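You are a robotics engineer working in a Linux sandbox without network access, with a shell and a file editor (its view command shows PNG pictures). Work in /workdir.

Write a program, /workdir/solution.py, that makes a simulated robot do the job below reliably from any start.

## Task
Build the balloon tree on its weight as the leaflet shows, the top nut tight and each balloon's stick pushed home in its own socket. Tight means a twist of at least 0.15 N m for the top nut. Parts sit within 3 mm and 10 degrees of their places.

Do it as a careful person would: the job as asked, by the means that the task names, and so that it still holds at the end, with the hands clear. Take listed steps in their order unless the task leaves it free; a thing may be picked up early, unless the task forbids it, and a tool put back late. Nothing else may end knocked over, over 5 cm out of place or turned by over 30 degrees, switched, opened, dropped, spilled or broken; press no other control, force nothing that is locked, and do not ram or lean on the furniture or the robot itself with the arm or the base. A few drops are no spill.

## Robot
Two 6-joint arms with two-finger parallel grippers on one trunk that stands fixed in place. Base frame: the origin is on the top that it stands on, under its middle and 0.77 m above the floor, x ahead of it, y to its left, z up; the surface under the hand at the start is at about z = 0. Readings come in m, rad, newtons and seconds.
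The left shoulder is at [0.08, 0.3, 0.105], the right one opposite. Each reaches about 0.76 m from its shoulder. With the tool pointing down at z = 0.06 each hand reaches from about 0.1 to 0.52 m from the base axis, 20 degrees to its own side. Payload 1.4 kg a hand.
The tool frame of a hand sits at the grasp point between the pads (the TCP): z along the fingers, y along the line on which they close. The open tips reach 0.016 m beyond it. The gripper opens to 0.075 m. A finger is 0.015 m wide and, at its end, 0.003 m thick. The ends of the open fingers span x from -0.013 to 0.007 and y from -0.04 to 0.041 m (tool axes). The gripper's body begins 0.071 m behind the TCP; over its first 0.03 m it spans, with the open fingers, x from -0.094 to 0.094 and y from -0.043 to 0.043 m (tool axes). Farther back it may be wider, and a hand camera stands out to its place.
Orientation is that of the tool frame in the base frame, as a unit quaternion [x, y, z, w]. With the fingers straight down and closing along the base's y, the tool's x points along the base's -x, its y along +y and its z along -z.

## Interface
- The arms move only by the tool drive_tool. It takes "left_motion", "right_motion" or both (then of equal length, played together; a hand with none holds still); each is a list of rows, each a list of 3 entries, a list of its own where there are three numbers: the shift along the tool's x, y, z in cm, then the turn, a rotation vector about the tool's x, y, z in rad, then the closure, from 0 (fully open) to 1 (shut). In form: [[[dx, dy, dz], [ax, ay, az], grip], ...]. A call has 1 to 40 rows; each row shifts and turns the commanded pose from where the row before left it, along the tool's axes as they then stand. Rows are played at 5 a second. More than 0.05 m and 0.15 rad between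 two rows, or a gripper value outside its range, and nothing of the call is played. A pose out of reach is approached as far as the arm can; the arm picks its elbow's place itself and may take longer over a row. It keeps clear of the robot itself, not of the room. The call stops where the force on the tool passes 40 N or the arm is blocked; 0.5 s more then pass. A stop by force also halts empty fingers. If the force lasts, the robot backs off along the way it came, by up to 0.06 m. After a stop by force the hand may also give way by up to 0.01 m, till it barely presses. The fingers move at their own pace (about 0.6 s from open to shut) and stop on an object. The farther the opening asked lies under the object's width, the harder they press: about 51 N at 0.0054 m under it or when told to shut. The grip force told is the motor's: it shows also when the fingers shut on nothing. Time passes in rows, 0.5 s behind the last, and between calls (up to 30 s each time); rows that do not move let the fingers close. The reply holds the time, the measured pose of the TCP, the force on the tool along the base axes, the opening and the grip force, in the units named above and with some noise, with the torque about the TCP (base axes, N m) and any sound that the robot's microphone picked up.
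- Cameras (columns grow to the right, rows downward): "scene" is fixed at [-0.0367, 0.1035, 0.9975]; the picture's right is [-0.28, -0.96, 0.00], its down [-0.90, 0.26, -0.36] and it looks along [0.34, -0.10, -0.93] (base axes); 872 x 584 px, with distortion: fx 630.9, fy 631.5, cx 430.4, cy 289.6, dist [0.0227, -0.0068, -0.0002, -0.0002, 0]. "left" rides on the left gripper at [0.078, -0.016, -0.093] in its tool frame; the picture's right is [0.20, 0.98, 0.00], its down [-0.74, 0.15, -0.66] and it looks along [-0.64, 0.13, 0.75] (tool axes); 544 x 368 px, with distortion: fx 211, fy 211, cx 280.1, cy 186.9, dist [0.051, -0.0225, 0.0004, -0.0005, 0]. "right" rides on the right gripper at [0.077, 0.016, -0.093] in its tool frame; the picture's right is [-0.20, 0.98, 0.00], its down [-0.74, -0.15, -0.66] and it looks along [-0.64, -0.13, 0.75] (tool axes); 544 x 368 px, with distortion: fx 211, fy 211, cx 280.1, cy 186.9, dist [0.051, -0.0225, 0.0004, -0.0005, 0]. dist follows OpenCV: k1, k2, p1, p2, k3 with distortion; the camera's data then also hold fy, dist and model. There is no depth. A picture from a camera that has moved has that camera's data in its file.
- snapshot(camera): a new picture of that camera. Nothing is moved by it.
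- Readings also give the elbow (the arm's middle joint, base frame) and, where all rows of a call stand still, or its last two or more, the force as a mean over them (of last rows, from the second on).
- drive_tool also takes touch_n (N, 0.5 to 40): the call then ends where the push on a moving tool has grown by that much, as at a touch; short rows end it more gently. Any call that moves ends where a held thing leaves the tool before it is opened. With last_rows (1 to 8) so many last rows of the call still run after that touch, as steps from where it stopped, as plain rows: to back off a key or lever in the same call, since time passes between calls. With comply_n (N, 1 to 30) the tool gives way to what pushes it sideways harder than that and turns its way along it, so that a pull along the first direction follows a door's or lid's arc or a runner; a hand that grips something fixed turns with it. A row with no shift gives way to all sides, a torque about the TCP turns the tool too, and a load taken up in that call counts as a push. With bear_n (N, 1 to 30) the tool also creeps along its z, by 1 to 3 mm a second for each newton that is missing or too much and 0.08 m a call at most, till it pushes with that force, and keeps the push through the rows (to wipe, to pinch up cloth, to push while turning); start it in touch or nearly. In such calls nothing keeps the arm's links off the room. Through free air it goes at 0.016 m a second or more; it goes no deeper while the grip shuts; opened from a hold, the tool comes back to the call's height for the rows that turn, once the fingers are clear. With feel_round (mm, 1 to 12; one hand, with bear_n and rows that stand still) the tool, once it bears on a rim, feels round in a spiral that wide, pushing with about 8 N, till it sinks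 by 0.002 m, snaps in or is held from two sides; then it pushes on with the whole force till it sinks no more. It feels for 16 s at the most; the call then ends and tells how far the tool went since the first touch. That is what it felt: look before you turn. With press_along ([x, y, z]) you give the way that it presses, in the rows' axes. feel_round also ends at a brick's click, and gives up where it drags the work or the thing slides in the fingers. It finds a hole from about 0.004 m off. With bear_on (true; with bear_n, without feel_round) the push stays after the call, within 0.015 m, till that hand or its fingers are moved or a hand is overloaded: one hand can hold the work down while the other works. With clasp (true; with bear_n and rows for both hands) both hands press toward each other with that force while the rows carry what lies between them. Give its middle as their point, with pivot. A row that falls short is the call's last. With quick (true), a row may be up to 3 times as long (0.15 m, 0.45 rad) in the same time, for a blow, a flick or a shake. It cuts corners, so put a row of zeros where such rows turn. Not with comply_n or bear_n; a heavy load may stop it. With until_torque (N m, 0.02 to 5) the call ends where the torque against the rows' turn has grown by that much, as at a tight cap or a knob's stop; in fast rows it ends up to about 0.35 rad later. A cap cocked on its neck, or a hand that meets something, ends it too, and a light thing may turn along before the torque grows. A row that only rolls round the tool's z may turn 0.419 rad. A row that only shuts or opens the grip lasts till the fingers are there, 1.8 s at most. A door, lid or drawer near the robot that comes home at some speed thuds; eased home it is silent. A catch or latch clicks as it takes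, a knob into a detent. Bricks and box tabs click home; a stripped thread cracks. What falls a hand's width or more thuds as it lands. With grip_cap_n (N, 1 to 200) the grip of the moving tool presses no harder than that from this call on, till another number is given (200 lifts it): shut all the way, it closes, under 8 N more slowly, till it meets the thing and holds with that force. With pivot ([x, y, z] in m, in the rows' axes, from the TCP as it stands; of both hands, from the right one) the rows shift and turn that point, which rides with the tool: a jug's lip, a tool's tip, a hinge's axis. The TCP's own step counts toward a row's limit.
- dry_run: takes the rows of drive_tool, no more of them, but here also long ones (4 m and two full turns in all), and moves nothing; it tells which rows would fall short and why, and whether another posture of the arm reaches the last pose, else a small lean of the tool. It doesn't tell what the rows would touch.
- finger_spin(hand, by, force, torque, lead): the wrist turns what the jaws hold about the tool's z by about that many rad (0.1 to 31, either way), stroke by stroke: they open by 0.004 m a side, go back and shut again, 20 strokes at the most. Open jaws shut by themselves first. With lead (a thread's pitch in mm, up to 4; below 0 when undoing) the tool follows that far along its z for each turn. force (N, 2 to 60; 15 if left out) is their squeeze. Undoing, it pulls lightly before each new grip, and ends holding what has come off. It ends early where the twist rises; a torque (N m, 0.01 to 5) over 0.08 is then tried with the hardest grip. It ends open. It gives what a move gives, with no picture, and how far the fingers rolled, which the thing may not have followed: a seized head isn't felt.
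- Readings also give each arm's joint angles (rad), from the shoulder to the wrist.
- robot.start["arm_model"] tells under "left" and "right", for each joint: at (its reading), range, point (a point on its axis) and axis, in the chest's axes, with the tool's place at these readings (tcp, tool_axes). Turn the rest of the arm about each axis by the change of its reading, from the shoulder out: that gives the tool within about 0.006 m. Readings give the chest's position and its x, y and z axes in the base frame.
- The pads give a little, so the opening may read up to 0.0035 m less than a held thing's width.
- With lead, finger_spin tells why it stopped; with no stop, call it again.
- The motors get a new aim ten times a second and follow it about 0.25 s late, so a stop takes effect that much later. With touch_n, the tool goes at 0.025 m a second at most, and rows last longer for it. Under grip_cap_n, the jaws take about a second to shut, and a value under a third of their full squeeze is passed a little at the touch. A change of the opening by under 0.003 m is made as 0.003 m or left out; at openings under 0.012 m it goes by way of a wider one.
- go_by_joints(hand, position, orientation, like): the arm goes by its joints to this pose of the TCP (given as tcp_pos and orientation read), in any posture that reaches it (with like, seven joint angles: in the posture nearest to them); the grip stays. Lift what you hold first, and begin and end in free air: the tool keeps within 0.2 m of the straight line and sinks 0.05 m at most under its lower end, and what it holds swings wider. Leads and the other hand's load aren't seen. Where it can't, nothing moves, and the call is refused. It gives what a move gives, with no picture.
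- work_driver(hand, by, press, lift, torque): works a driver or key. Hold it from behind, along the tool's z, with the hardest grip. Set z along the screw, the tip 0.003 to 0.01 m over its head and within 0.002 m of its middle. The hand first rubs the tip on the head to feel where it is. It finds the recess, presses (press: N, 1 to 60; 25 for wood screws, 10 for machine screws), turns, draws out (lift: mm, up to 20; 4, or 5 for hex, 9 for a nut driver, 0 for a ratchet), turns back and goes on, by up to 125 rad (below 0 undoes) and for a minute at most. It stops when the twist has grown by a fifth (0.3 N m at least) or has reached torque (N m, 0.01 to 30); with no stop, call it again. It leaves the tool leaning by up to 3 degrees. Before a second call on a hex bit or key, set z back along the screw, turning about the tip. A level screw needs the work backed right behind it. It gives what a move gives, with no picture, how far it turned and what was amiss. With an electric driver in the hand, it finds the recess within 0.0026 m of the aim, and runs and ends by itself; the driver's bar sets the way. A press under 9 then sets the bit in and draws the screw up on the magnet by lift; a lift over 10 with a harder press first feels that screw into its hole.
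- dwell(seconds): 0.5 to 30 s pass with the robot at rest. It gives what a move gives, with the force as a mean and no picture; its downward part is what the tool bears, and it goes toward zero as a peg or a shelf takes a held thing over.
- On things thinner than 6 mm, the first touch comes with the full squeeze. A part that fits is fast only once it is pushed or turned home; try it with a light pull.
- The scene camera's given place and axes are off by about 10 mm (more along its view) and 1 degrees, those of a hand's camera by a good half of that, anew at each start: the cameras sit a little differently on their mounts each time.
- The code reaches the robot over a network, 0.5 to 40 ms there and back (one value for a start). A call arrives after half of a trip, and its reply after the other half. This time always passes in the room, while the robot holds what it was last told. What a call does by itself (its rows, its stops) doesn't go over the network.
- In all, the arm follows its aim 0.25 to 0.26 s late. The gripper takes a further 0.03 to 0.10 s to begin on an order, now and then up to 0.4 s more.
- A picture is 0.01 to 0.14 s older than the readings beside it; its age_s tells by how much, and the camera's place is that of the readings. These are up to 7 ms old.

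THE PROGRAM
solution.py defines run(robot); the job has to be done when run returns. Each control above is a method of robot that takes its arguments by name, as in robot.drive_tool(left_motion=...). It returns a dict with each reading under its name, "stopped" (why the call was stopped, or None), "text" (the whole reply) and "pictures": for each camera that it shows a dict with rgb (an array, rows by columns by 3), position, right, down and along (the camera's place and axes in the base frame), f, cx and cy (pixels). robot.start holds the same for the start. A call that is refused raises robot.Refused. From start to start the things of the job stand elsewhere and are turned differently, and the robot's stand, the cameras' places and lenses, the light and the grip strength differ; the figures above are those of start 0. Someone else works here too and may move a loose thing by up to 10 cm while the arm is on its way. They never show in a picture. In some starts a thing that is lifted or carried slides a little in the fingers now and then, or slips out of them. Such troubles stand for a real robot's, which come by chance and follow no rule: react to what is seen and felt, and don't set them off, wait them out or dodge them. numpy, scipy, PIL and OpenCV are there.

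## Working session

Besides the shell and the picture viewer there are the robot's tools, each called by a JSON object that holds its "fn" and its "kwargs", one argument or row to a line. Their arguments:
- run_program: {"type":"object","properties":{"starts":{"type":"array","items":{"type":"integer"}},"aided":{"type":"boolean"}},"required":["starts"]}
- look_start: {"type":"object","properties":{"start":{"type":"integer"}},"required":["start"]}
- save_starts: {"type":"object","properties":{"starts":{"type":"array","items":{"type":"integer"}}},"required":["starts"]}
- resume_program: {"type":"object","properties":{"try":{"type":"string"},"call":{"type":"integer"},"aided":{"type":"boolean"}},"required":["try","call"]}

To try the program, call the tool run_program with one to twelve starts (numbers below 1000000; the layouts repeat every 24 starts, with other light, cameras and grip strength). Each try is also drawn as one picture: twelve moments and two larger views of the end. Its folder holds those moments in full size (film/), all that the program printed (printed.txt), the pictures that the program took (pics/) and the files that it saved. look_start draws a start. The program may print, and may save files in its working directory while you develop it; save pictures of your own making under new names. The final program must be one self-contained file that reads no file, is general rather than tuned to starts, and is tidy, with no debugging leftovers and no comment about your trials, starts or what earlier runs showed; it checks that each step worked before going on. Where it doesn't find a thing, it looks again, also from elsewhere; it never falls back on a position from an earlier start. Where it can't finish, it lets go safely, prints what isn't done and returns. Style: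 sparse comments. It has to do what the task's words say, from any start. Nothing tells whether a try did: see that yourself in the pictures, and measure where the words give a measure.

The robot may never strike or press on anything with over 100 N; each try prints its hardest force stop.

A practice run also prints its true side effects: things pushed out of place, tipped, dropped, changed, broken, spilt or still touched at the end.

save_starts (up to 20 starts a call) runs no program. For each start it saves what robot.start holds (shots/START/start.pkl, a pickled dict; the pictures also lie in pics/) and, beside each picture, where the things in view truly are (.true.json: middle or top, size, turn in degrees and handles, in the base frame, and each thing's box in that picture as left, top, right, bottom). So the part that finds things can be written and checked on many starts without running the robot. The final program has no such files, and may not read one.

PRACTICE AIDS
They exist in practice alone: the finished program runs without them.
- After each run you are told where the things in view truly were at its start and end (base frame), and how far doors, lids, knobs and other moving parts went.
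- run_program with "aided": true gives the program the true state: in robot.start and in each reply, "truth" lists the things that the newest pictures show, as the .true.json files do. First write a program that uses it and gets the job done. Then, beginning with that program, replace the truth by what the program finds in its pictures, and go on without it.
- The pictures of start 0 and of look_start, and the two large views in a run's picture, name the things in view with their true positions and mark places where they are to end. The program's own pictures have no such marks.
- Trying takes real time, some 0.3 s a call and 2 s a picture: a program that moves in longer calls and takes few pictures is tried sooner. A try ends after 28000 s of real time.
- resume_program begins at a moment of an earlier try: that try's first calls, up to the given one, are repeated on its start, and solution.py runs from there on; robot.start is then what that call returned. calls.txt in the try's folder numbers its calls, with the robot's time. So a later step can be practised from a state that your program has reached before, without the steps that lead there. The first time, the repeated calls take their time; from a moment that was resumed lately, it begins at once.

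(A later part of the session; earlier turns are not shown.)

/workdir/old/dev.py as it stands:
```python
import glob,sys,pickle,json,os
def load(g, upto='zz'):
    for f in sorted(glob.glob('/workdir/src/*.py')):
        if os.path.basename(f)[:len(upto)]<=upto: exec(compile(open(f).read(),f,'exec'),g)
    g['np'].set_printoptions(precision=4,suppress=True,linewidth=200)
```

```bash
cd /workdir && wc -l src/*.py && cat dev.py && cat ed.py && cat t96.py
```

```text
   177 src/a_geom.py
    44 src/b0_paint.py
   149 src/b1_shape.py
   153 src/c_models.py
   165 src/d_sight.py
   223 src/e_world.py
   375 src/f_find.py
   175 src/g_room.py
   258 src/h_arms.py
   182 src/i_plan.py
   245 src/j_watch.py
   268 src/k_job.py
   201 src/l_plan.py
   371 src/m_build.py
    12 src/n_run.py
  2998 total
import glob,sys,pickle,json,os,copyreg,importlib
def source():
    return ''.join(open(f).read() for f in sorted(glob.glob('/workdir/src/*.py')))
def build():
    s=source()
    if not os.path.exists('/workdir/sol.py') or open('/workdir/sol.py').read()!=s:
        tmp='/workdir/sol.%d.tmp'%os.getpid(); open(tmp,'w').write(s); os.replace(tmp,'/workdir/sol.py')
build()
import sol
sol.np.set_printoptions(precision=4,suppress=True,linewidth=200)
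NAMED={**sol.SHAPES,'FINGER':sol.FINGER,'PALM':sol.PALM,**{'L%d'%k:s for k,s in enumerate(sol.LINKS)}}
def named(k): return NAMED[k]
def _red(s):
    for k,v in NAMED.items():
        if v is s: return named,(k,)
    return object.__reduce_ex__(s,2)
copyreg.pickle(sol.Shape,_red)
def place_no(k): return sol.PLACES[k]
copyreg.pickle(sol.Place,lambda p:(place_no,(sol.PLACES.index(p),)))
def load(g,upto=None): g.update({k:v for k,v in vars(sol).items() if not k.startswith('__')})
STD=('tcp_pos','orientation','ft_force','wrist_torque','finger_gap','grip_force','joint angles','elbow','mean force','chest','joints allow')
def odd(text): return [l for l in text.split('\n') if l.strip() and not l.startswith('t:') and not any(k in l.split(':')[0] for k in STD)]
class Rec:
    """Wraps the robot and logs every call."""
    def __init__(s,robot,n=0): s.robot,s.start,s.Refused,s.log,s.n,s.truth=robot,robot.start,robot.Refused,[],n,robot.start.get('truth')
    def __getattr__(s,name):
        if name.startswith('__'): raise AttributeError(name)
        def call(**kw):
            try: r=getattr(s.robot,name)(**kw)
            except s.Refused as e: print('  REFUSED after #%d %s: %s %s'%(s.n,name,e,[round(v,2) for v in kw.get('like',[])])); raise
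            s.n+=1
            s.log.append((name,kw,{k:v for k,v in r.items() if k!='pictures'})); s.truth=r.get('truth') or s.truth
            if name not in('snapshot','dry_run') and (odd(r['text']) or r.get('stopped')): print('  #%d %s: %s | %s'%(s.n,name,r.get('stopped'),' / '.join(odd(r['text']))[:400]))
            return r
        return call
def sub(f,a,b):
    s=open('/workdir/src/'+f.replace('.py','')+'.py').read(); assert s.count(a)==1,(f,a,s.count(a)); open('/workdir/src/'+f.replace('.py','')+'.py','w').write(s.replace(a,b))
def between(f,a,b,new):
    s=open('/workdir/src/'+f.replace('.py','')+'.py').read(); assert s.count(a)==1,(f,a,s.count(a)); i=s.index(a); j=s.index(b,i+1) if b else len(s); open('/workdir/src/'+f.replace('.py','')+'.py','w').write(s[:i]+new+s[j:])
"""in-hand benchmark: python t96.py mode runs..."""
import sys,re
from x import *
import x
PICS[0]=False; LOG[0]=open('/dev/null','w')
def cases(run,what='put'):
    L=open('runs/%s/log.txt'%run).read()
    pat=r'\nput (\w+) <([^>]*)> #(\d+).*\n(?:.*\n)*?\s*look #(\d+) ([lr+]*):' if what=='put' else r'\nhand_over (\w+) (\S+) .*#(\d+).*\n(?:.*\n)*?\s*look #(\d+) (l\+r):'
    for m in re.finditer(pat,L):
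        h,a,b=m.group(1),int(m.group(3)),int(m.group(4)); job=offline(run,a)
        ks=sorted([f.split('raw_')[1][:-4] for f in glob.glob('runs/%s/raw_*.pkl'%run) if a<int(f.split('raw_')[1][:-5])<=b],key=lambda k:int(k[:-1]))[-len(m.group(5).split('+')):]
        shots=[raw(run,k) for k in ks]
        if not job.held(h): continue
        for t in job.world.things: t.shape=SHAPES[t.kind]
        for hh in HANDS:
            st=shots[-1].stance[hh]; job.arms[hh].q,job.arms[hh].way,job.arms[hh].gap=st.q,st.way,st.gap; job.world.wander(hh,1.5)
        job.robot=type('R',(),{'n':b,'log':[]})()
        yield job,h,shots,a
def prepare(job,shots):
    for s in shots: job.world.aim(s); s.blank([],afresh=True)
def err(t,A,B):
    tip=[0,0,t.shape.corners[:,2].min()]; return norm(apply(A,tip)-apply(B,tip))*1e3,np.degrees(angle(A[:3,2],B[:3,2]))
if __name__=='__main__':
    rng=np.random.default_rng(1)
    for run in sys.argv[2:]:
        for job,h,shots,a in cases(run,sys.argv[1]):
            t=job.held(h); T0=t.T; memo=job.world.memo(); row=[]; t0=time.process_time()
            prepare(job,shots); job.world.loosen(t,in_hand_doubt(t.T,2*SLIDE)); job.study(shots,[t]); ref,ag=t.T,t.agreement
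            for ang in (0,.22,-.45):
                job.world.recall(memo); t.T=pose(ry(ang*rng.choice([-1,1])),rng.normal(size=3)*[.003,0,.003]*(ang!=0))@T0; prepare(job,shots)
                try: job.check_load(h,[],shots); row.append('%4.1f/%2.0f/%.2f'%(*err(t,t.T,ref),t.agreement))
                except Setback: row.append('   LOST     ')
            print(run[4:],a,t.kind[:4],desc(job.holding(h))[5:9],len(shots),'%.2f'%ag,' | '.join(row),'cpu%.0f'%(time.process_time()-t0),flush=True)
```

```bash
cd /workdir && cat src/j_watch.py src/k_job.py
```

```text
# ---------------------------------------------------------------- keeping track of things

SURVEY = np.array([[0.32, -0.25, 1.96, 1.33, 0.91, 1.94], [-0.84, -0.1, 1.82, 1.28, 0.76, 1.89], [0.39, -0.32, 1.73, 1.45, 1.61, 0.79],
                   [0.6, -0.02, 1.57, 1.16, 2.18, 1.93], [1.29, -0.39, 1.76, 1.45, 1.79, 0.88], HOME, [0.04, -0.53, 1.87, 1.32, 1.49, -1.4],
                   [0.65, -0.17, 1.85, 1.37, 2.21, -1.9], [1.26, -0.53, 2.15, 1.32, 2.35, -1.4], [-0.74, -0.21, 1.62, 1.43, 1.5, -1.79]])
WEIGHT_ROOM = limb(drum(0.1, 0, 0.1, 0.13, 8))
ON_ROD = ('sleeve', 'hub4', 'hub2')
STAR = np.vstack([np.zeros(3), np.eye(3), -np.eye(3)])


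def attitudes_of_tool(hand, toward, n):
    """Random turns of the tool, of the kind that the arm can take up near a point."""
    q = RNG.uniform([-0.6, 0, 0, 1.1, 0.35, -1.9], [0.6, 0, 0, 3.3, 2.8, 1.9], (n, 6))
    q[:, 0] += heading(apply(mirrored(hand, pose(None, -BASE)), toward) * [1, -1 if hand == 'left' else 1, 1])
    return fk(hand, q)[:, :3, :3]


def sharpness(eye, point, axis):
    """How well a picture from the eye pins the point down in each direction; a stick along the axis shows little along itself."""
    v = unit(point - eye)
    along = axis - (v @ axis)[..., None] * v
    blind = 0.95 * v[..., None] * v[..., None, :] + 0.75 * along[..., None] * along[..., None, :]
    return (np.eye(3) - blind) / np.maximum(norm(point - eye), 0.11)[..., None, None] ** 2


def seen_share(eye, point, bodies, size):
    P = point + 0.4 * size * STAR + size * unit(eye - point)
    hidden = np.zeros(len(P), bool)
    for shape, T in bodies:
        hidden |= shape.hides((eye - T[:3, 3]) @ T[:3, :3], (P - T[:3, 3]) @ T[:3, :3])
    return 1 - hidden.mean()


class Watcher(Rig):
    """Finds the things, and checks on them."""

    def sweep(self, hand, postures):
        aims = [self.arms[hand].aim]
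        for q in postures:
            aims += eased(hand, aims[-1], q)
        if self.play(hand, aims[1:] + aims[-1:])['stopped']:
            raise Setback('the %s arm was held up' % hand)

    def survey(self):
        for hand in HANDS:
            self.sweep(hand, [HOME, PARK])
        scene = self.snap('scene')
        for _ in range(3):
            shots = [scene]
            for hand in HANDS:
                for q in SURVEY:
                    self.sweep(hand, [q])
                    shots.append(self.snap(hand))
                self.sweep(hand, [PARK])
            scene = self.snap('scene')
            if not changed(shots[0], scene):
                break
        self.gains = read_table(self.world, shots)
        self.block, self.board, self.weight, self.leaflet = self.world.things
        for thing in self.world.things:
            thing.sure = True
        self.gather(shots)

    def parts(self, kinds=NEEDED):
        return [thing for thing in self.world.things if thing.kind in kinds]

    def tree(self):
        return [thing for thing in self.world.things if self.weight in (thing, thing.parent)]

    def missing(self):
        return {kind: n - len(self.parts([kind])) for kind, n in NEEDED.items() if len(self.parts([kind])) < n}

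    def gather(self, shots, wanted=None, deck=False, **options):
        """Add those of the missing parts to the world that the shots show, on the boards, the table or also the weight's deck."""
        known, found = self.bodies(HANDS), []
        for kind, worth, T, sigma in find_parts(wanted or self.missing(), shots, known, known[:2 + deck], **options):
            found.append(self.world.add(kind, T, np.zeros(6)))
            self.world.reset(found[-1], None, T, doubt(kind, T, sigma / 2))
            found[-1].worth, found[-1].sure = worth, kind in BALLOONS and T[2, 2] > 0.95 and worth > 1
        return found

    def lose(self, thing):
        self.world.things.remove(thing)

    def look(self, cameras, things=()):
        return self.heed(self.study([self.snap(camera) for camera in cameras], things))

    def heed(self, lost):
        for thing in lost:
            thing.sure = False
        if self.weight in lost:
            raise Setback('the weight is not where it was')
        return lost

    def study(self, shots, things):
        """Refine the estimate; gives the things that the shots don't show where they should be."""
        things = list(dict.fromkeys([*things, self.block, self.board, *self.tree()]))
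        memo, lost = self.world.memo(), []
        while True:
            things = [thing for thing in things if thing not in lost and thing.parent not in lost]
            edges = self.world.absorb(shots, things)
            for thing in things:
                own = [e for (_, key), e in edges.items() if key is thing]
                thing.seen, thing.agreement = sum(e.count for e in own), agreement(own)
            amiss = [t for t in things if t.seen > 25 and t.agreement < 0.2 * t.seen / (t.seen + 20)
                     and not (t.parent is self.weight and t.kind in ON_ROD)]
            if not amiss:
                return lost
            lost += amiss
            self.world.recall(memo)

    def eye(self, hand):
        return (self.tool(hand) @ self.world.mount[hand])[:3, 3]

    def vantage(self, hand, point, eyes=(), keep_off=(), facing=None, axis=np.zeros(3), level=False):
        """A posture from which the hand's camera adds most to what the eyes see of the point, or None."""
        n, mount, here = 4000, self.world.mount[hand], self.posture(hand)
        room, bodies = self.room(hand, gap=NARROW), self.bodies((hand,))
        room.bodies += keep_off
        known = sum(sharpness(eye, point, axis) for eye in eyes) + np.eye(3)
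        size = 0.006 if level else 0.013 if axis.any() else 0.022

        def best(q):
            C = room.tool(q) @ mount
            x, y, z = apply(inv(C), point[None])[:, 0].T
            ok = (np.abs(x) < 0.75 * z) & (-y > 0.1 * z) & (-y < 0.6 * z) & (z > 0.1) & (room.margin(q) > 0.15) & (q[:, 0] < 1.9)
            ok[ok] = room.clearance(q[ok]) > 0.018
            q, places = q[ok], C[ok, :3, 3]
            blur = np.sum(np.linalg.inv(known + sharpness(places, point, axis)) * (np.eye(3) - 0.9 * np.outer(axis, axis)), (1, 2))
            cost = np.log(blur) + np.minimum(norm(q - here), 0.1) + 0.06 * norm(q - here)
            cost += 6 * level * np.maximum(unit(places - point) @ axis - 0.25, 0)
            targets = np.broadcast_to(point, places.shape)
            if facing is not None:
                along = unit(places - point) @ facing
                cost = cost - 3 * np.log(np.minimum(np.abs(along) / norm(facing), 0.8) + 0.05)
                targets = point + np.sign(along)[:, None] * facing
            return q[sorted(np.argsort(cost)[:50], key=lambda i: cost[i] - 3 * seen_share(places[i], targets[i], bodies, size))[:6]]

        ray = unit(np.c_[RNG.uniform(-0.7, 0.7, n), RNG.uniform(-0.55, -0.15, n), np.ones(n)])
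        spot = apply(mount, ray * RNG.uniform(0.13, 0.38, (n, 1)))
        R = attitudes_of_tool(hand, point, n)
        q, margin = room.solve(pose(R, point - (R @ spot[..., None])[..., 0]))
        q = best(np.vstack([here, q[margin > 0.15]]))
        for spread in (0.15, 0.07):
            q = best(np.vstack([q, np.repeat(q, 60, 0) + RNG.normal(size=(60 * len(q), 6)) * spread * [0.5, 1, 1, 1, 1, 2]]))
        return q[0] if len(q) else None

    def observe(self, hand, point, *arguments, **options):
        """Bring the hand's camera to a vantage, if there is one that it can get to."""
        for _ in range(2):
            q = self.vantage(hand, point, *arguments, **options)
            if q is not None:
                if self.arms[hand].gap > NARROW + 0.004:
                    self.set_free_gap(hand, NARROW)
                route = self.way_to(hand, q, (0.02, 0.014))
                if route:
                    self.travel(hand, q, route)
                    return True
        return False

    def close_up(self, point, shots, facing=None):
        """One more shot of a point, by the nearer hand if it can."""
        for hand in HANDS[::1 if point[1] > 0 else -1]:
            if not self.held(hand) and self.observe(hand, point, [shot.C[:3, 3] for shot in shots], facing=facing):
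                return [self.snap(hand)]
        return []

    def examine(self, thing):
        """Look at a loose part from close by, and fit it afresh."""
        shots = []
        for least in (0.7, 0.85):
            point = apply(thing.T, heart_of(thing.kind))
            for _ in range(2):
                shots += self.close_up(point, shots)
            self.study(shots[-2:], [])
            self.lose(thing)
            deck = bool(floor_height(point, [(self.weight.shape, self.weight.T)]))
            found = self.gather(shots + [self.snap('scene')], {thing.kind: 1}, deck, least=least, guesses=[thing.T],
                                low=point[:2] - 0.12, high=point[:2] + 0.12)
            if not found:
                self.refuted.append((thing.kind, point))
                raise Setback('the %s is not where it was' % thing.kind)
            thing = found[0]
            if thing.worth > 1.1 and norm(apply(thing.T, heart_of(thing.kind)) - point) < 0.03:
                break
        self.study(shots, found)
        for _ in range(4 if thing.kind == 'nut' else 0):
            vote = socket_side(thing.T, shots, self.bodies((*HANDS, thing)))
            if vote < 0:
                self.world.reset(thing, None, thing.T @ pose(rx(PI)), self.world.cov[thing.at, thing.at].diagonal() * np.eye(6))
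            if abs(vote) > 0.25:
                break
            shots = self.close_up(thing.T[:3, 3], shots, thing.T[:3, 2] * NUT / 2) + shots
            self.study(shots[:1], found)
        thing.sure = True

    def tour(self):
        """Shots of the whole table, taken with heed to what stands on it."""
        shots = []
        for hand in HANDS:
            self.travel(hand, PARK)
        for hand in HANDS:
            for q in SURVEY:
                if self.room(hand).clearance(q)[0] > 0.03:
                    self.travel(hand, q)
                    shots.append(self.snap(hand))
            self.travel(hand, PARK)
        return shots + [self.snap('scene')]

    def locate(self, base):
        """Make sure of where the weight or a board stands; tells whether it has moved."""
        before = base.T
        riders = [t for t in self.parts() if t.parent is None and floor_height(apply(t.T, heart_of(t.kind)), [(base.shape, before)]) > 0]
        self.world.loosen(base, 9 * NUDGED)
        for attempt in range(3):
            shots = self.tour() if attempt == 2 else [self.snap(camera) for camera in ('scene', *HANDS)]
            if base in self.study(shots, []) or base.seen < 40:
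                near = np.linspace(-0.12, 0.12, 9)
                T = find_standing(base.kind, shots, before[0, 3] + near, before[1, 3] + near, heading(before[:3, 0]) + 5 * near)[0]
                self.world.reset(base, None, T, np.diag(np.square([0.008, 0.008, 0, 0, 0, 0.06])))
                if base in self.study(shots, []) or base.agreement < 0.3:
                    base.T = before
                    self.unknown = [(WEIGHT_ROOM, before)] * (base is self.weight)
                    for hand in HANDS:
                        self.travel(hand, PARK)
                    continue
            self.unknown, base.sure = [], True
            moved = differ(base.kind, before, base.T, 0.006, 0.05)
            for thing in riders if moved else []:
                T = base.T @ inv(before) @ thing.T
                self.world.reset(thing, None, T, doubt(thing.kind, T, SEATED / 2))
            return moved
        raise Setback('the %s cannot be found' % base.kind)

    def take_stock(self):
        """Check on all loose parts, and look for the missing ones."""
        shots = self.tour()
        for thing in self.study(shots, [thing for thing in self.parts() if thing.parent is None]):
            if thing.kind in NEEDED and thing.parent is None:
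                self.lose(thing)
        self.gather(shots, but=self.refuted)
        if self.missing():
            self.gather(shots, deck=True, least=0.95, but=self.refuted, low=self.weight.T[:2, 3] - 0.1, high=self.weight.T[:2, 3] + 0.1)


# ---------------------------------------------------------------- handling things

TIP = np.array([0.001, 0, 0.016])
GRIPPED = np.array([0.0015, 0.0005, 0.0015, 0.03, 0.07, 0.04])
SLIDE = np.array([0.001, 0.0003, 0.001, 0.015, 0.04, 0.02])
NUDGED = np.diag(np.square([0.001, 0.001, 0, 0, 0, 0.012]))


def in_hand_doubt(T, sigma):
    """Covariance of a held thing's pose, from spreads along the tool's axes about the TCP."""
    A = adjoint(inv(T))
    return A @ np.diag(np.square(sigma)) @ A.T


def midway_poses(hand, n=7000):
    """Poses that the tool can take up between the arms."""
    spots = RNG.uniform([0.2, -0.32, 0.08], [0.48, 0.32, 0.34], (n, 3))
    tools = pose(attitudes_of_tool(hand, spots.mean(0), n), spots)
    q, within = ik(hand, tools)
    return tools[within & (posture_margin(q) > 0.15)]


MIDWAY = {hand: midway_poses(hand) for hand in HANDS}


class Handler(Watcher):
    """Takes things, carries them and lets them go."""

    def take_options(self, hand, thing, leeway, extra=()):
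        """Rated grasps, each with the pose to take the thing at. A balloon may be taken askew: the closing fingers turn it."""
        room, at, found = self.room(hand, (OTHER[hand], thing), laden=False), self.where(thing), {}
        room.bodies += extra
        for skew in (0, 0.2, -0.2, 0.4, -0.4)[:5 if thing.kind in BALLOONS else 1]:
            candidates = grasps(thing.kind) if skew or not leeway else [grasp.widened(-4 * leeway) for grasp in grasps(thing.kind)]
            options = rated(room, at @ symmetries(thing.kind), candidates, partial(taking, graze=2 * leeway), leeway, skew)
            for grasp, (ease, T) in options.items():
                if ease - abs(skew) > found.get(grasp, [-9])[0] and (not skew or grasp.turned(inv(at) @ T).opens_round(thing.shape)):
                    found[grasp] = ease - abs(skew), T
        return found

    def reach(self, hand, T):
        self.travel(hand, self.room(hand).solve(T)[0])

    def grip(self, hand, thing, grasp, S, cameras, squeeze=200):
        """From in front of the thing: look, go in and shut the fingers. S is the symmetry under which the grasp is meant."""
        for back in np.arange(0, grasp.approach - 0.01, APPROACH / 2)[::-1]:
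            if thing in self.look(cameras, [thing]):
                raise Setback('the %s is not where it was' % thing.kind)
            self.glide(hand, backed(self.where(thing) @ S @ grasp.G, back))
        miss = self.servo(hand, self.where(thing) @ S @ grasp.G, within=0.0012, lever=0.035, tries=2)
        meant = max(symmetries(thing.kind), key=lambda X: np.sum(X * S))
        skew = norm(rlog(meant[:3, :3].T @ S[:3, :3]))
        if miss > 0.007 or not -0.0045 < self.set_gap(hand, 0, grip_cap_n=squeeze) - grasp.width < 0.004 + 0.015 * skew:
            thing.sure = False
            self.set_gap(hand, grasp.opening, grip_cap_n=200)
            self.retreat(hand, grasp.approach - APPROACH / 2)
            raise Setback('the fingers did not shut on the %s' % thing.kind)
        T = inv(self.tool(hand)) @ self.where(thing)
        spot = T @ meant @ grasp.spot
        axis = spot[:3, 2] * [1, 0, 1]
        side = np.sign(spot[1, 1]) * EY if thing.shape.fold and grasp.name in ('body', 'rod', 'faces') else spot[:3, 1]
        T = pose(frame(axis, np.cross(side, axis)), spot[:3, 3] * [1, 0, 1]) @ inv(spot) @ T
        if thing.kind == 'sleeve' and T[2, 2] > 0:
            T = T @ pose(rx(PI))
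        self.world.reset(thing, hand, T, in_hand_doubt(T, GRIPPED) + np.diag([0, 0, 0, 0, 0, (0.6 * skew) ** 2]))

    def take(self, hand, thing, grasp, T, squeeze=200):
        S = inv(self.where(thing)) @ T
        self.shunned[hand].append(T @ grasp.G)
        self.make_room(hand, [tool for tool, _, _ in taking(T, grasp.G, grasp)])
        self.set_free_gap(hand, grasp.opening)
        self.reach(hand, backed(T @ grasp.G, grasp.approach))
        self.grip(hand, thing, grasp, S, [hand], squeeze)
        self.shunned[hand].pop()

    def fetch(self, hand, thing, grasp, T):
        """Pick a part up. A peg is drawn from its hole with a light grip: cocked, it would take the board along."""
        foot = apply(T, [0, 0, thing.shape.corners[:, 2].min()])
        slab = next((slab for slab in (self.block, self.board) if floor_height(foot, [(slab.shape, slab.T)]) > 0), None)
        stuck_in = slab and foot[2] < slab.shape.corners[:, 2].max() - 0.008 and T[2, 2] > 0.95
        self.take(hand, thing, grasp, T, 6 if stuck_in else 200)
        start = self.tool(hand)
        risen = self.draw_out(hand, apply(inv(start), foot), slab.shape.corners[:, 2].max() - foot[2]) if stuck_in else True
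        try:
            if risen:
                self.glide(hand, shifted(start, LIFT * EZ), 0.005)
                self.set_gap(hand, 0, grip_cap_n=200)
                if slab:
                    self.world.loosen(slab, 4 * NUDGED)
                self.check_load(hand, [hand])
        finally:
            weighed_down = self.arms[hand].gap > 0.002 and (self.tool(hand) - start)[2, 3] < LIFT - 0.01
            if not risen or stuck_in and weighed_down and (slab.seen < 20 or slab.agreement < 0.3):
                self.glide(hand, start, 0.004)
                self.release(hand, grasp.opening)
                self.retreat(hand, grasp.approach)
                self.world.loosen(slab, 9 * NUDGED)
                self.shunned[hand].append(start)
                thing.sure = slab.sure = False
                raise Setback('the %s is jammed in the %s' % (thing.kind, slab.kind))

    def draw_out(self, hand, foot, depth):
        """Raise the tool in short steps that keep a point of it upright over a hole; true if it gets above the hole's depth."""
        start, risen, strain = self.tool(hand), 0, 0.007
        for _ in range(12):
            self.servo(hand, shifted(start, (risen + 0.005) * EZ), foot, EZ, 0, 0.04, 1, 1, strain)
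            before, risen = risen, (apply(self.tool(hand), foot) - apply(start, foot))[2]
            if risen > depth - 0.005:
                return True
            strain = min(strain + 0.004 * (risen < before + 0.001), 0.025)
        return False

    def check_load(self, hand, cameras, shots=()):
        """See how the thing lies in the fingers now: as before, slid a little, or in a quite different way."""
        thing = self.held(hand)
        if self.arms[hand].gap > 0.002:
            shots, before, fits = [*shots, *map(self.snap, cameras)], self.world.memo(), []
            for toll, scale, T in self.slips(hand, shots):
                self.world.recall(before)
                if T is None:
                    self.world.loosen(thing, in_hand_doubt(thing.T, scale * SLIDE))
                else:
                    self.world.reset(thing, hand, T, in_hand_doubt(T, scale * GRIPPED))
                lost = self.study(shots, [thing])
                worth = thing.agreement + overlap(thing.kind, self.where(thing), shots) - toll - 9 * (thing in lost)
                fits.append((worth, lost, self.world.memo(), thing.agreement))
                if thing.seen < 25 or thing.agreement > 0.35 and len(shots) < 2:
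                    break
            _, lost, memo, thing.agreement = max(fits, key=lambda fit: fit[0])
            self.world.recall(memo)
            if thing not in self.heed(lost):
                return
        thing.sure = False
        raise Setback('the %s is not in the fingers as it was' % thing.kind)

    def slips(self, hand, shots):
        """Yields ways in which the held thing may lie: (toll, spread, new pose in the tool's frame or None)."""
        thing, tool = self.held(hand), self.tool(hand)
        kind, T, others = thing.kind, tool @ thing.T, self.bodies((*HANDS, thing))
        yield 0, 1, None
        yield 0.05, 5, None
        if len(shots) > 1:
            n = 1500
            turns = Rotation.from_rotvec(RNG.normal(size=(n, 3)) * [0.1, 0.45, 0.1]).as_matrix()
            seeds = tool @ pose(turns, RNG.normal(size=(n, 3)) * [0.004, 0.001, 0.004]) @ inv(tool) @ T
            guesses = climb(kind, seeds, shots, np.repeat([0.002, 0.06], 3), turn=0.12)[0]
            if kind in BALLOONS:
                fits = [judge(kind, guess, shots, others, LOOSE / 2) for guess in guesses]
            else:
                fits = fit_at(kind, apply(T, heart_of(kind)), shots, others, guesses=guesses)
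            worth, best = max(fits, key=lambda fit: fit[0], default=(0, T))[:2]
            if worth > 0.75:
                yield 0.1 if kind in BALLOONS else 0.17, 1, inv(tool) @ best

    def release(self, hand, gap, parent=None):
        self.play(hand, [self.arms[hand].q])
        self.world.attach(self.held(hand), parent, self.stances())
        self.set_gap(hand, gap)

    def retreat(self, hand, distance=APPROACH):
        room, T = self.room(hand), self.tool(hand)
        ends = [backed(T, distance * share) for share in (1, 0.66, 0.4)]
        self.glide(hand, next((end for end in ends if room.solve(end)[1] > 0.02), ends[-1]))

    def holding(self, hand):
        """The grasp that the hand truly has."""
        thing = self.held(hand)
        return Grasp('held', np.eye(4), round(self.arms[hand].gap + 0.001, 4), 0, inv(thing.T)).led_in(thing.shape)

    def matches(self, thing, giver, firsts, seconds):
        """Yields pairs of rated grasps, the first by the giver, that fit on the thing together, with poses in which both arms reach."""
        turns, room = symmetries(thing.kind), self.room(OTHER[giver])
        pairs = [(a, b, S) for a in firsts for b in seconds for S in turns[::max(len(turns) // 8, 1)]]
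        worth = np.array([firsts[a] + seconds[b] for a, b, _ in pairs])
        some = np.argsort(-worth - 1.5 * RNG.random(len(pairs)))[:1000]
        pairs = [(a, b.turned(S)) for a, b, S in (pairs[k] for k in some)]
        apart = hand_room(giver, pairs)
        for k in np.argsort(-worth[some] - 30 * np.minimum(apart, 0.012) - 0.2 * RNG.random(len(some))):
            if apart[k] > 0.004:
                T = MIDWAY[giver] @ inv(pairs[k][0].G)
                T = T[room.solve(T @ pairs[k][1].G)[1] > 0.15]
                if len(T):
                    yield *pairs[k], T

    def meeting(self, thing, giver, first, second, T):
        """The best of these poses of the thing for passing it from the giver's grasp to the other hand's, or None."""
        holds = {giver: first, OTHER[giver]: second}
        rooms = {hand: self.room(hand, (*HANDS, thing), g.opening, False) for hand, g in holds.items()}
        T, B = T[:250], shape_beads(thing.shape)
        ease = np.min([ease_of(rooms[hand], [(backed(T @ g.G, back), g.opening, 0.015) for back in (0, g.approach)])
                       for hand, g in holds.items()], 0)
        ease[clearance_of(apply(T, B[:, :3]), B[:, 3], rooms[giver].bodies) < 0.025] = -1
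        order = np.flatnonzero(ease > 0)
        for k in order[np.argsort(apply(T[order], heart_of(thing.kind)[None])[:, 0, 2] - ease[order])][:12]:
            at, off = ({hand: rooms[hand].solve(backed(T[k] @ g.G, far * g.approach))[0] for hand, g in holds.items()} for far in (0, 1))
            if min(rooms[hand].apart(mine[hand], rooms[OTHER[hand]], theirs[OTHER[hand]])
                   for hand in HANDS for mine, theirs in ((at, at), (at, off), (off, at))) > 0.03:
                return T[k]
        return None

    def hand_over(self, giver, grasp, T):
        thing, taker, hold = self.held(giver), OTHER[giver], self.holding(giver)
        self.make_room(giver, [T @ hold.G])
        self.reach(giver, T @ hold.G)
        self.check_load(giver, [giver])
        self.set_free_gap(taker, grasp.opening)
        self.reach(taker, backed(self.where(thing) @ grasp.G, grasp.approach))
        self.check_load(giver, HANDS)
        self.grip(taker, thing, grasp, np.eye(4), HANDS)
        self.set_gap(giver, hold.opening)
        self.retreat(giver, hold.approach)
        self.check_load(taker, HANDS)

    def set_down(self, hand, keep_off=()):
        """Lay what the hand holds on a free part of the table, as low as it goes."""
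        thing, n = self.held(hand), 3000
        room = self.room(hand, (OTHER[hand],))
        spots = RNG.uniform([0.12, 0, 0], [0.48, 0.52, 0], (n, 3)) * [1, 1 if hand == 'left' else -1, 1]
        tools = pose(attitudes_of_tool(hand, [0.35, 0.3 if hand == 'left' else -0.3, 0], n), spots)
        B = np.vstack([room.beads, tool_beads(hand, self.holding(hand).opening)])
        tools[:, 2, 3] = 0.002 - (apply(tools, B[:, :3])[..., 2] - B[:, 3]).min(1)
        tools = tools[np.all([room.solve(T)[1] > 0.1 for T in (tools, shifted(tools, LIFT * EZ), backed(tools, APPROACH))], 0)]
        heights = apply(tools @ thing.T, heart_of(thing.kind)[None])[:, 0, 2]
        for T in tools[np.argsort(heights)]:
            P = apply(T @ thing.T, shape_beads(thing.shape)[:, :3])
            if (clearance_of(P, 0, room.bodies + list(keep_off), False) > 0.035
                    and room.clearance(room.solve(shifted(T, 0.02 * EZ))[0])[0] > 0.02):
                self.make_room(hand, [T])
                self.reach(hand, shifted(T, LIFT * EZ))
                self.glide(hand, T, 0.004)
                self.release(hand, self.holding(hand).opening)
                self.retreat(hand)
                thing.sure = False
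                return
        raise Setback('there is no room to lay the %s down' % thing.kind)

    def brace_poses(self, hand, point, keep_off):
        """Poses, in the weight's frame, in which the shut fingertips stand on its deck; best first."""
        n, W = 12000, self.weight.T
        R = attitudes_of_tool(hand, W[:3, 3], n)
        R = R[R[:, 2, 2] < -0.5]
        spots = apply(W, np.c_[RNG.uniform(-1, 1, (len(R), 2)) * [0.056, 0.061], np.full(len(R), DECK)])
        tools = pose(R, spots - R @ TIP)[norm(spots - W[:3, 3]) > 0.055]
        room = self.room(hand, (OTHER[hand],), gap=0)
        room.bodies += keep_off
        ease = ease_of(room, [(shifted(tools, 0.012 * EZ), 0, 0.006), (shifted(backed(tools, 0.03), 0.012 * EZ), 0, 0.01)])
        x, y, z = apply(inv(tools @ self.world.mount[hand]), point[None])[:, 0].T
        worth = ease + 0.1 * ((np.abs(x) < z) & (y > -0.75 * z) & (y < 0.2 * z)) - 0.4 * tools[:, 2, 2]
        order = np.flatnonzero(ease > 0)
        return inv(W) @ tools[order[np.argsort(-worth[order])]]

    def brace(self, hand, G, force):
        """Hold the weight down with the fingertips."""
        self.set_free_gap(hand, 0.003)
        self.reach(hand, shifted(backed(self.weight.T @ G, 0.03), 0.012 * EZ))
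        self.look([hand])
        self.glide(hand, shifted(self.weight.T @ G, 0.012 * EZ))
        self.glide(hand, self.weight.T @ G, 0.003)
        self.lean(hand, -force * EZ)

    def lean(self, hand, force):
        """Build up a force at the tool, from where it stands."""
        arm = self.arms[hand]
        effort = force @ jacobian(hand, self.posture(hand))[:3]
        goal = arm.q + effort * (1 / STIFFNESS + np.r_[0, FLEX])
        return self.play(hand, np.linspace(arm.aim, goal, 2 + int(np.abs(goal - arm.aim).max() / 0.03))[1:])
```

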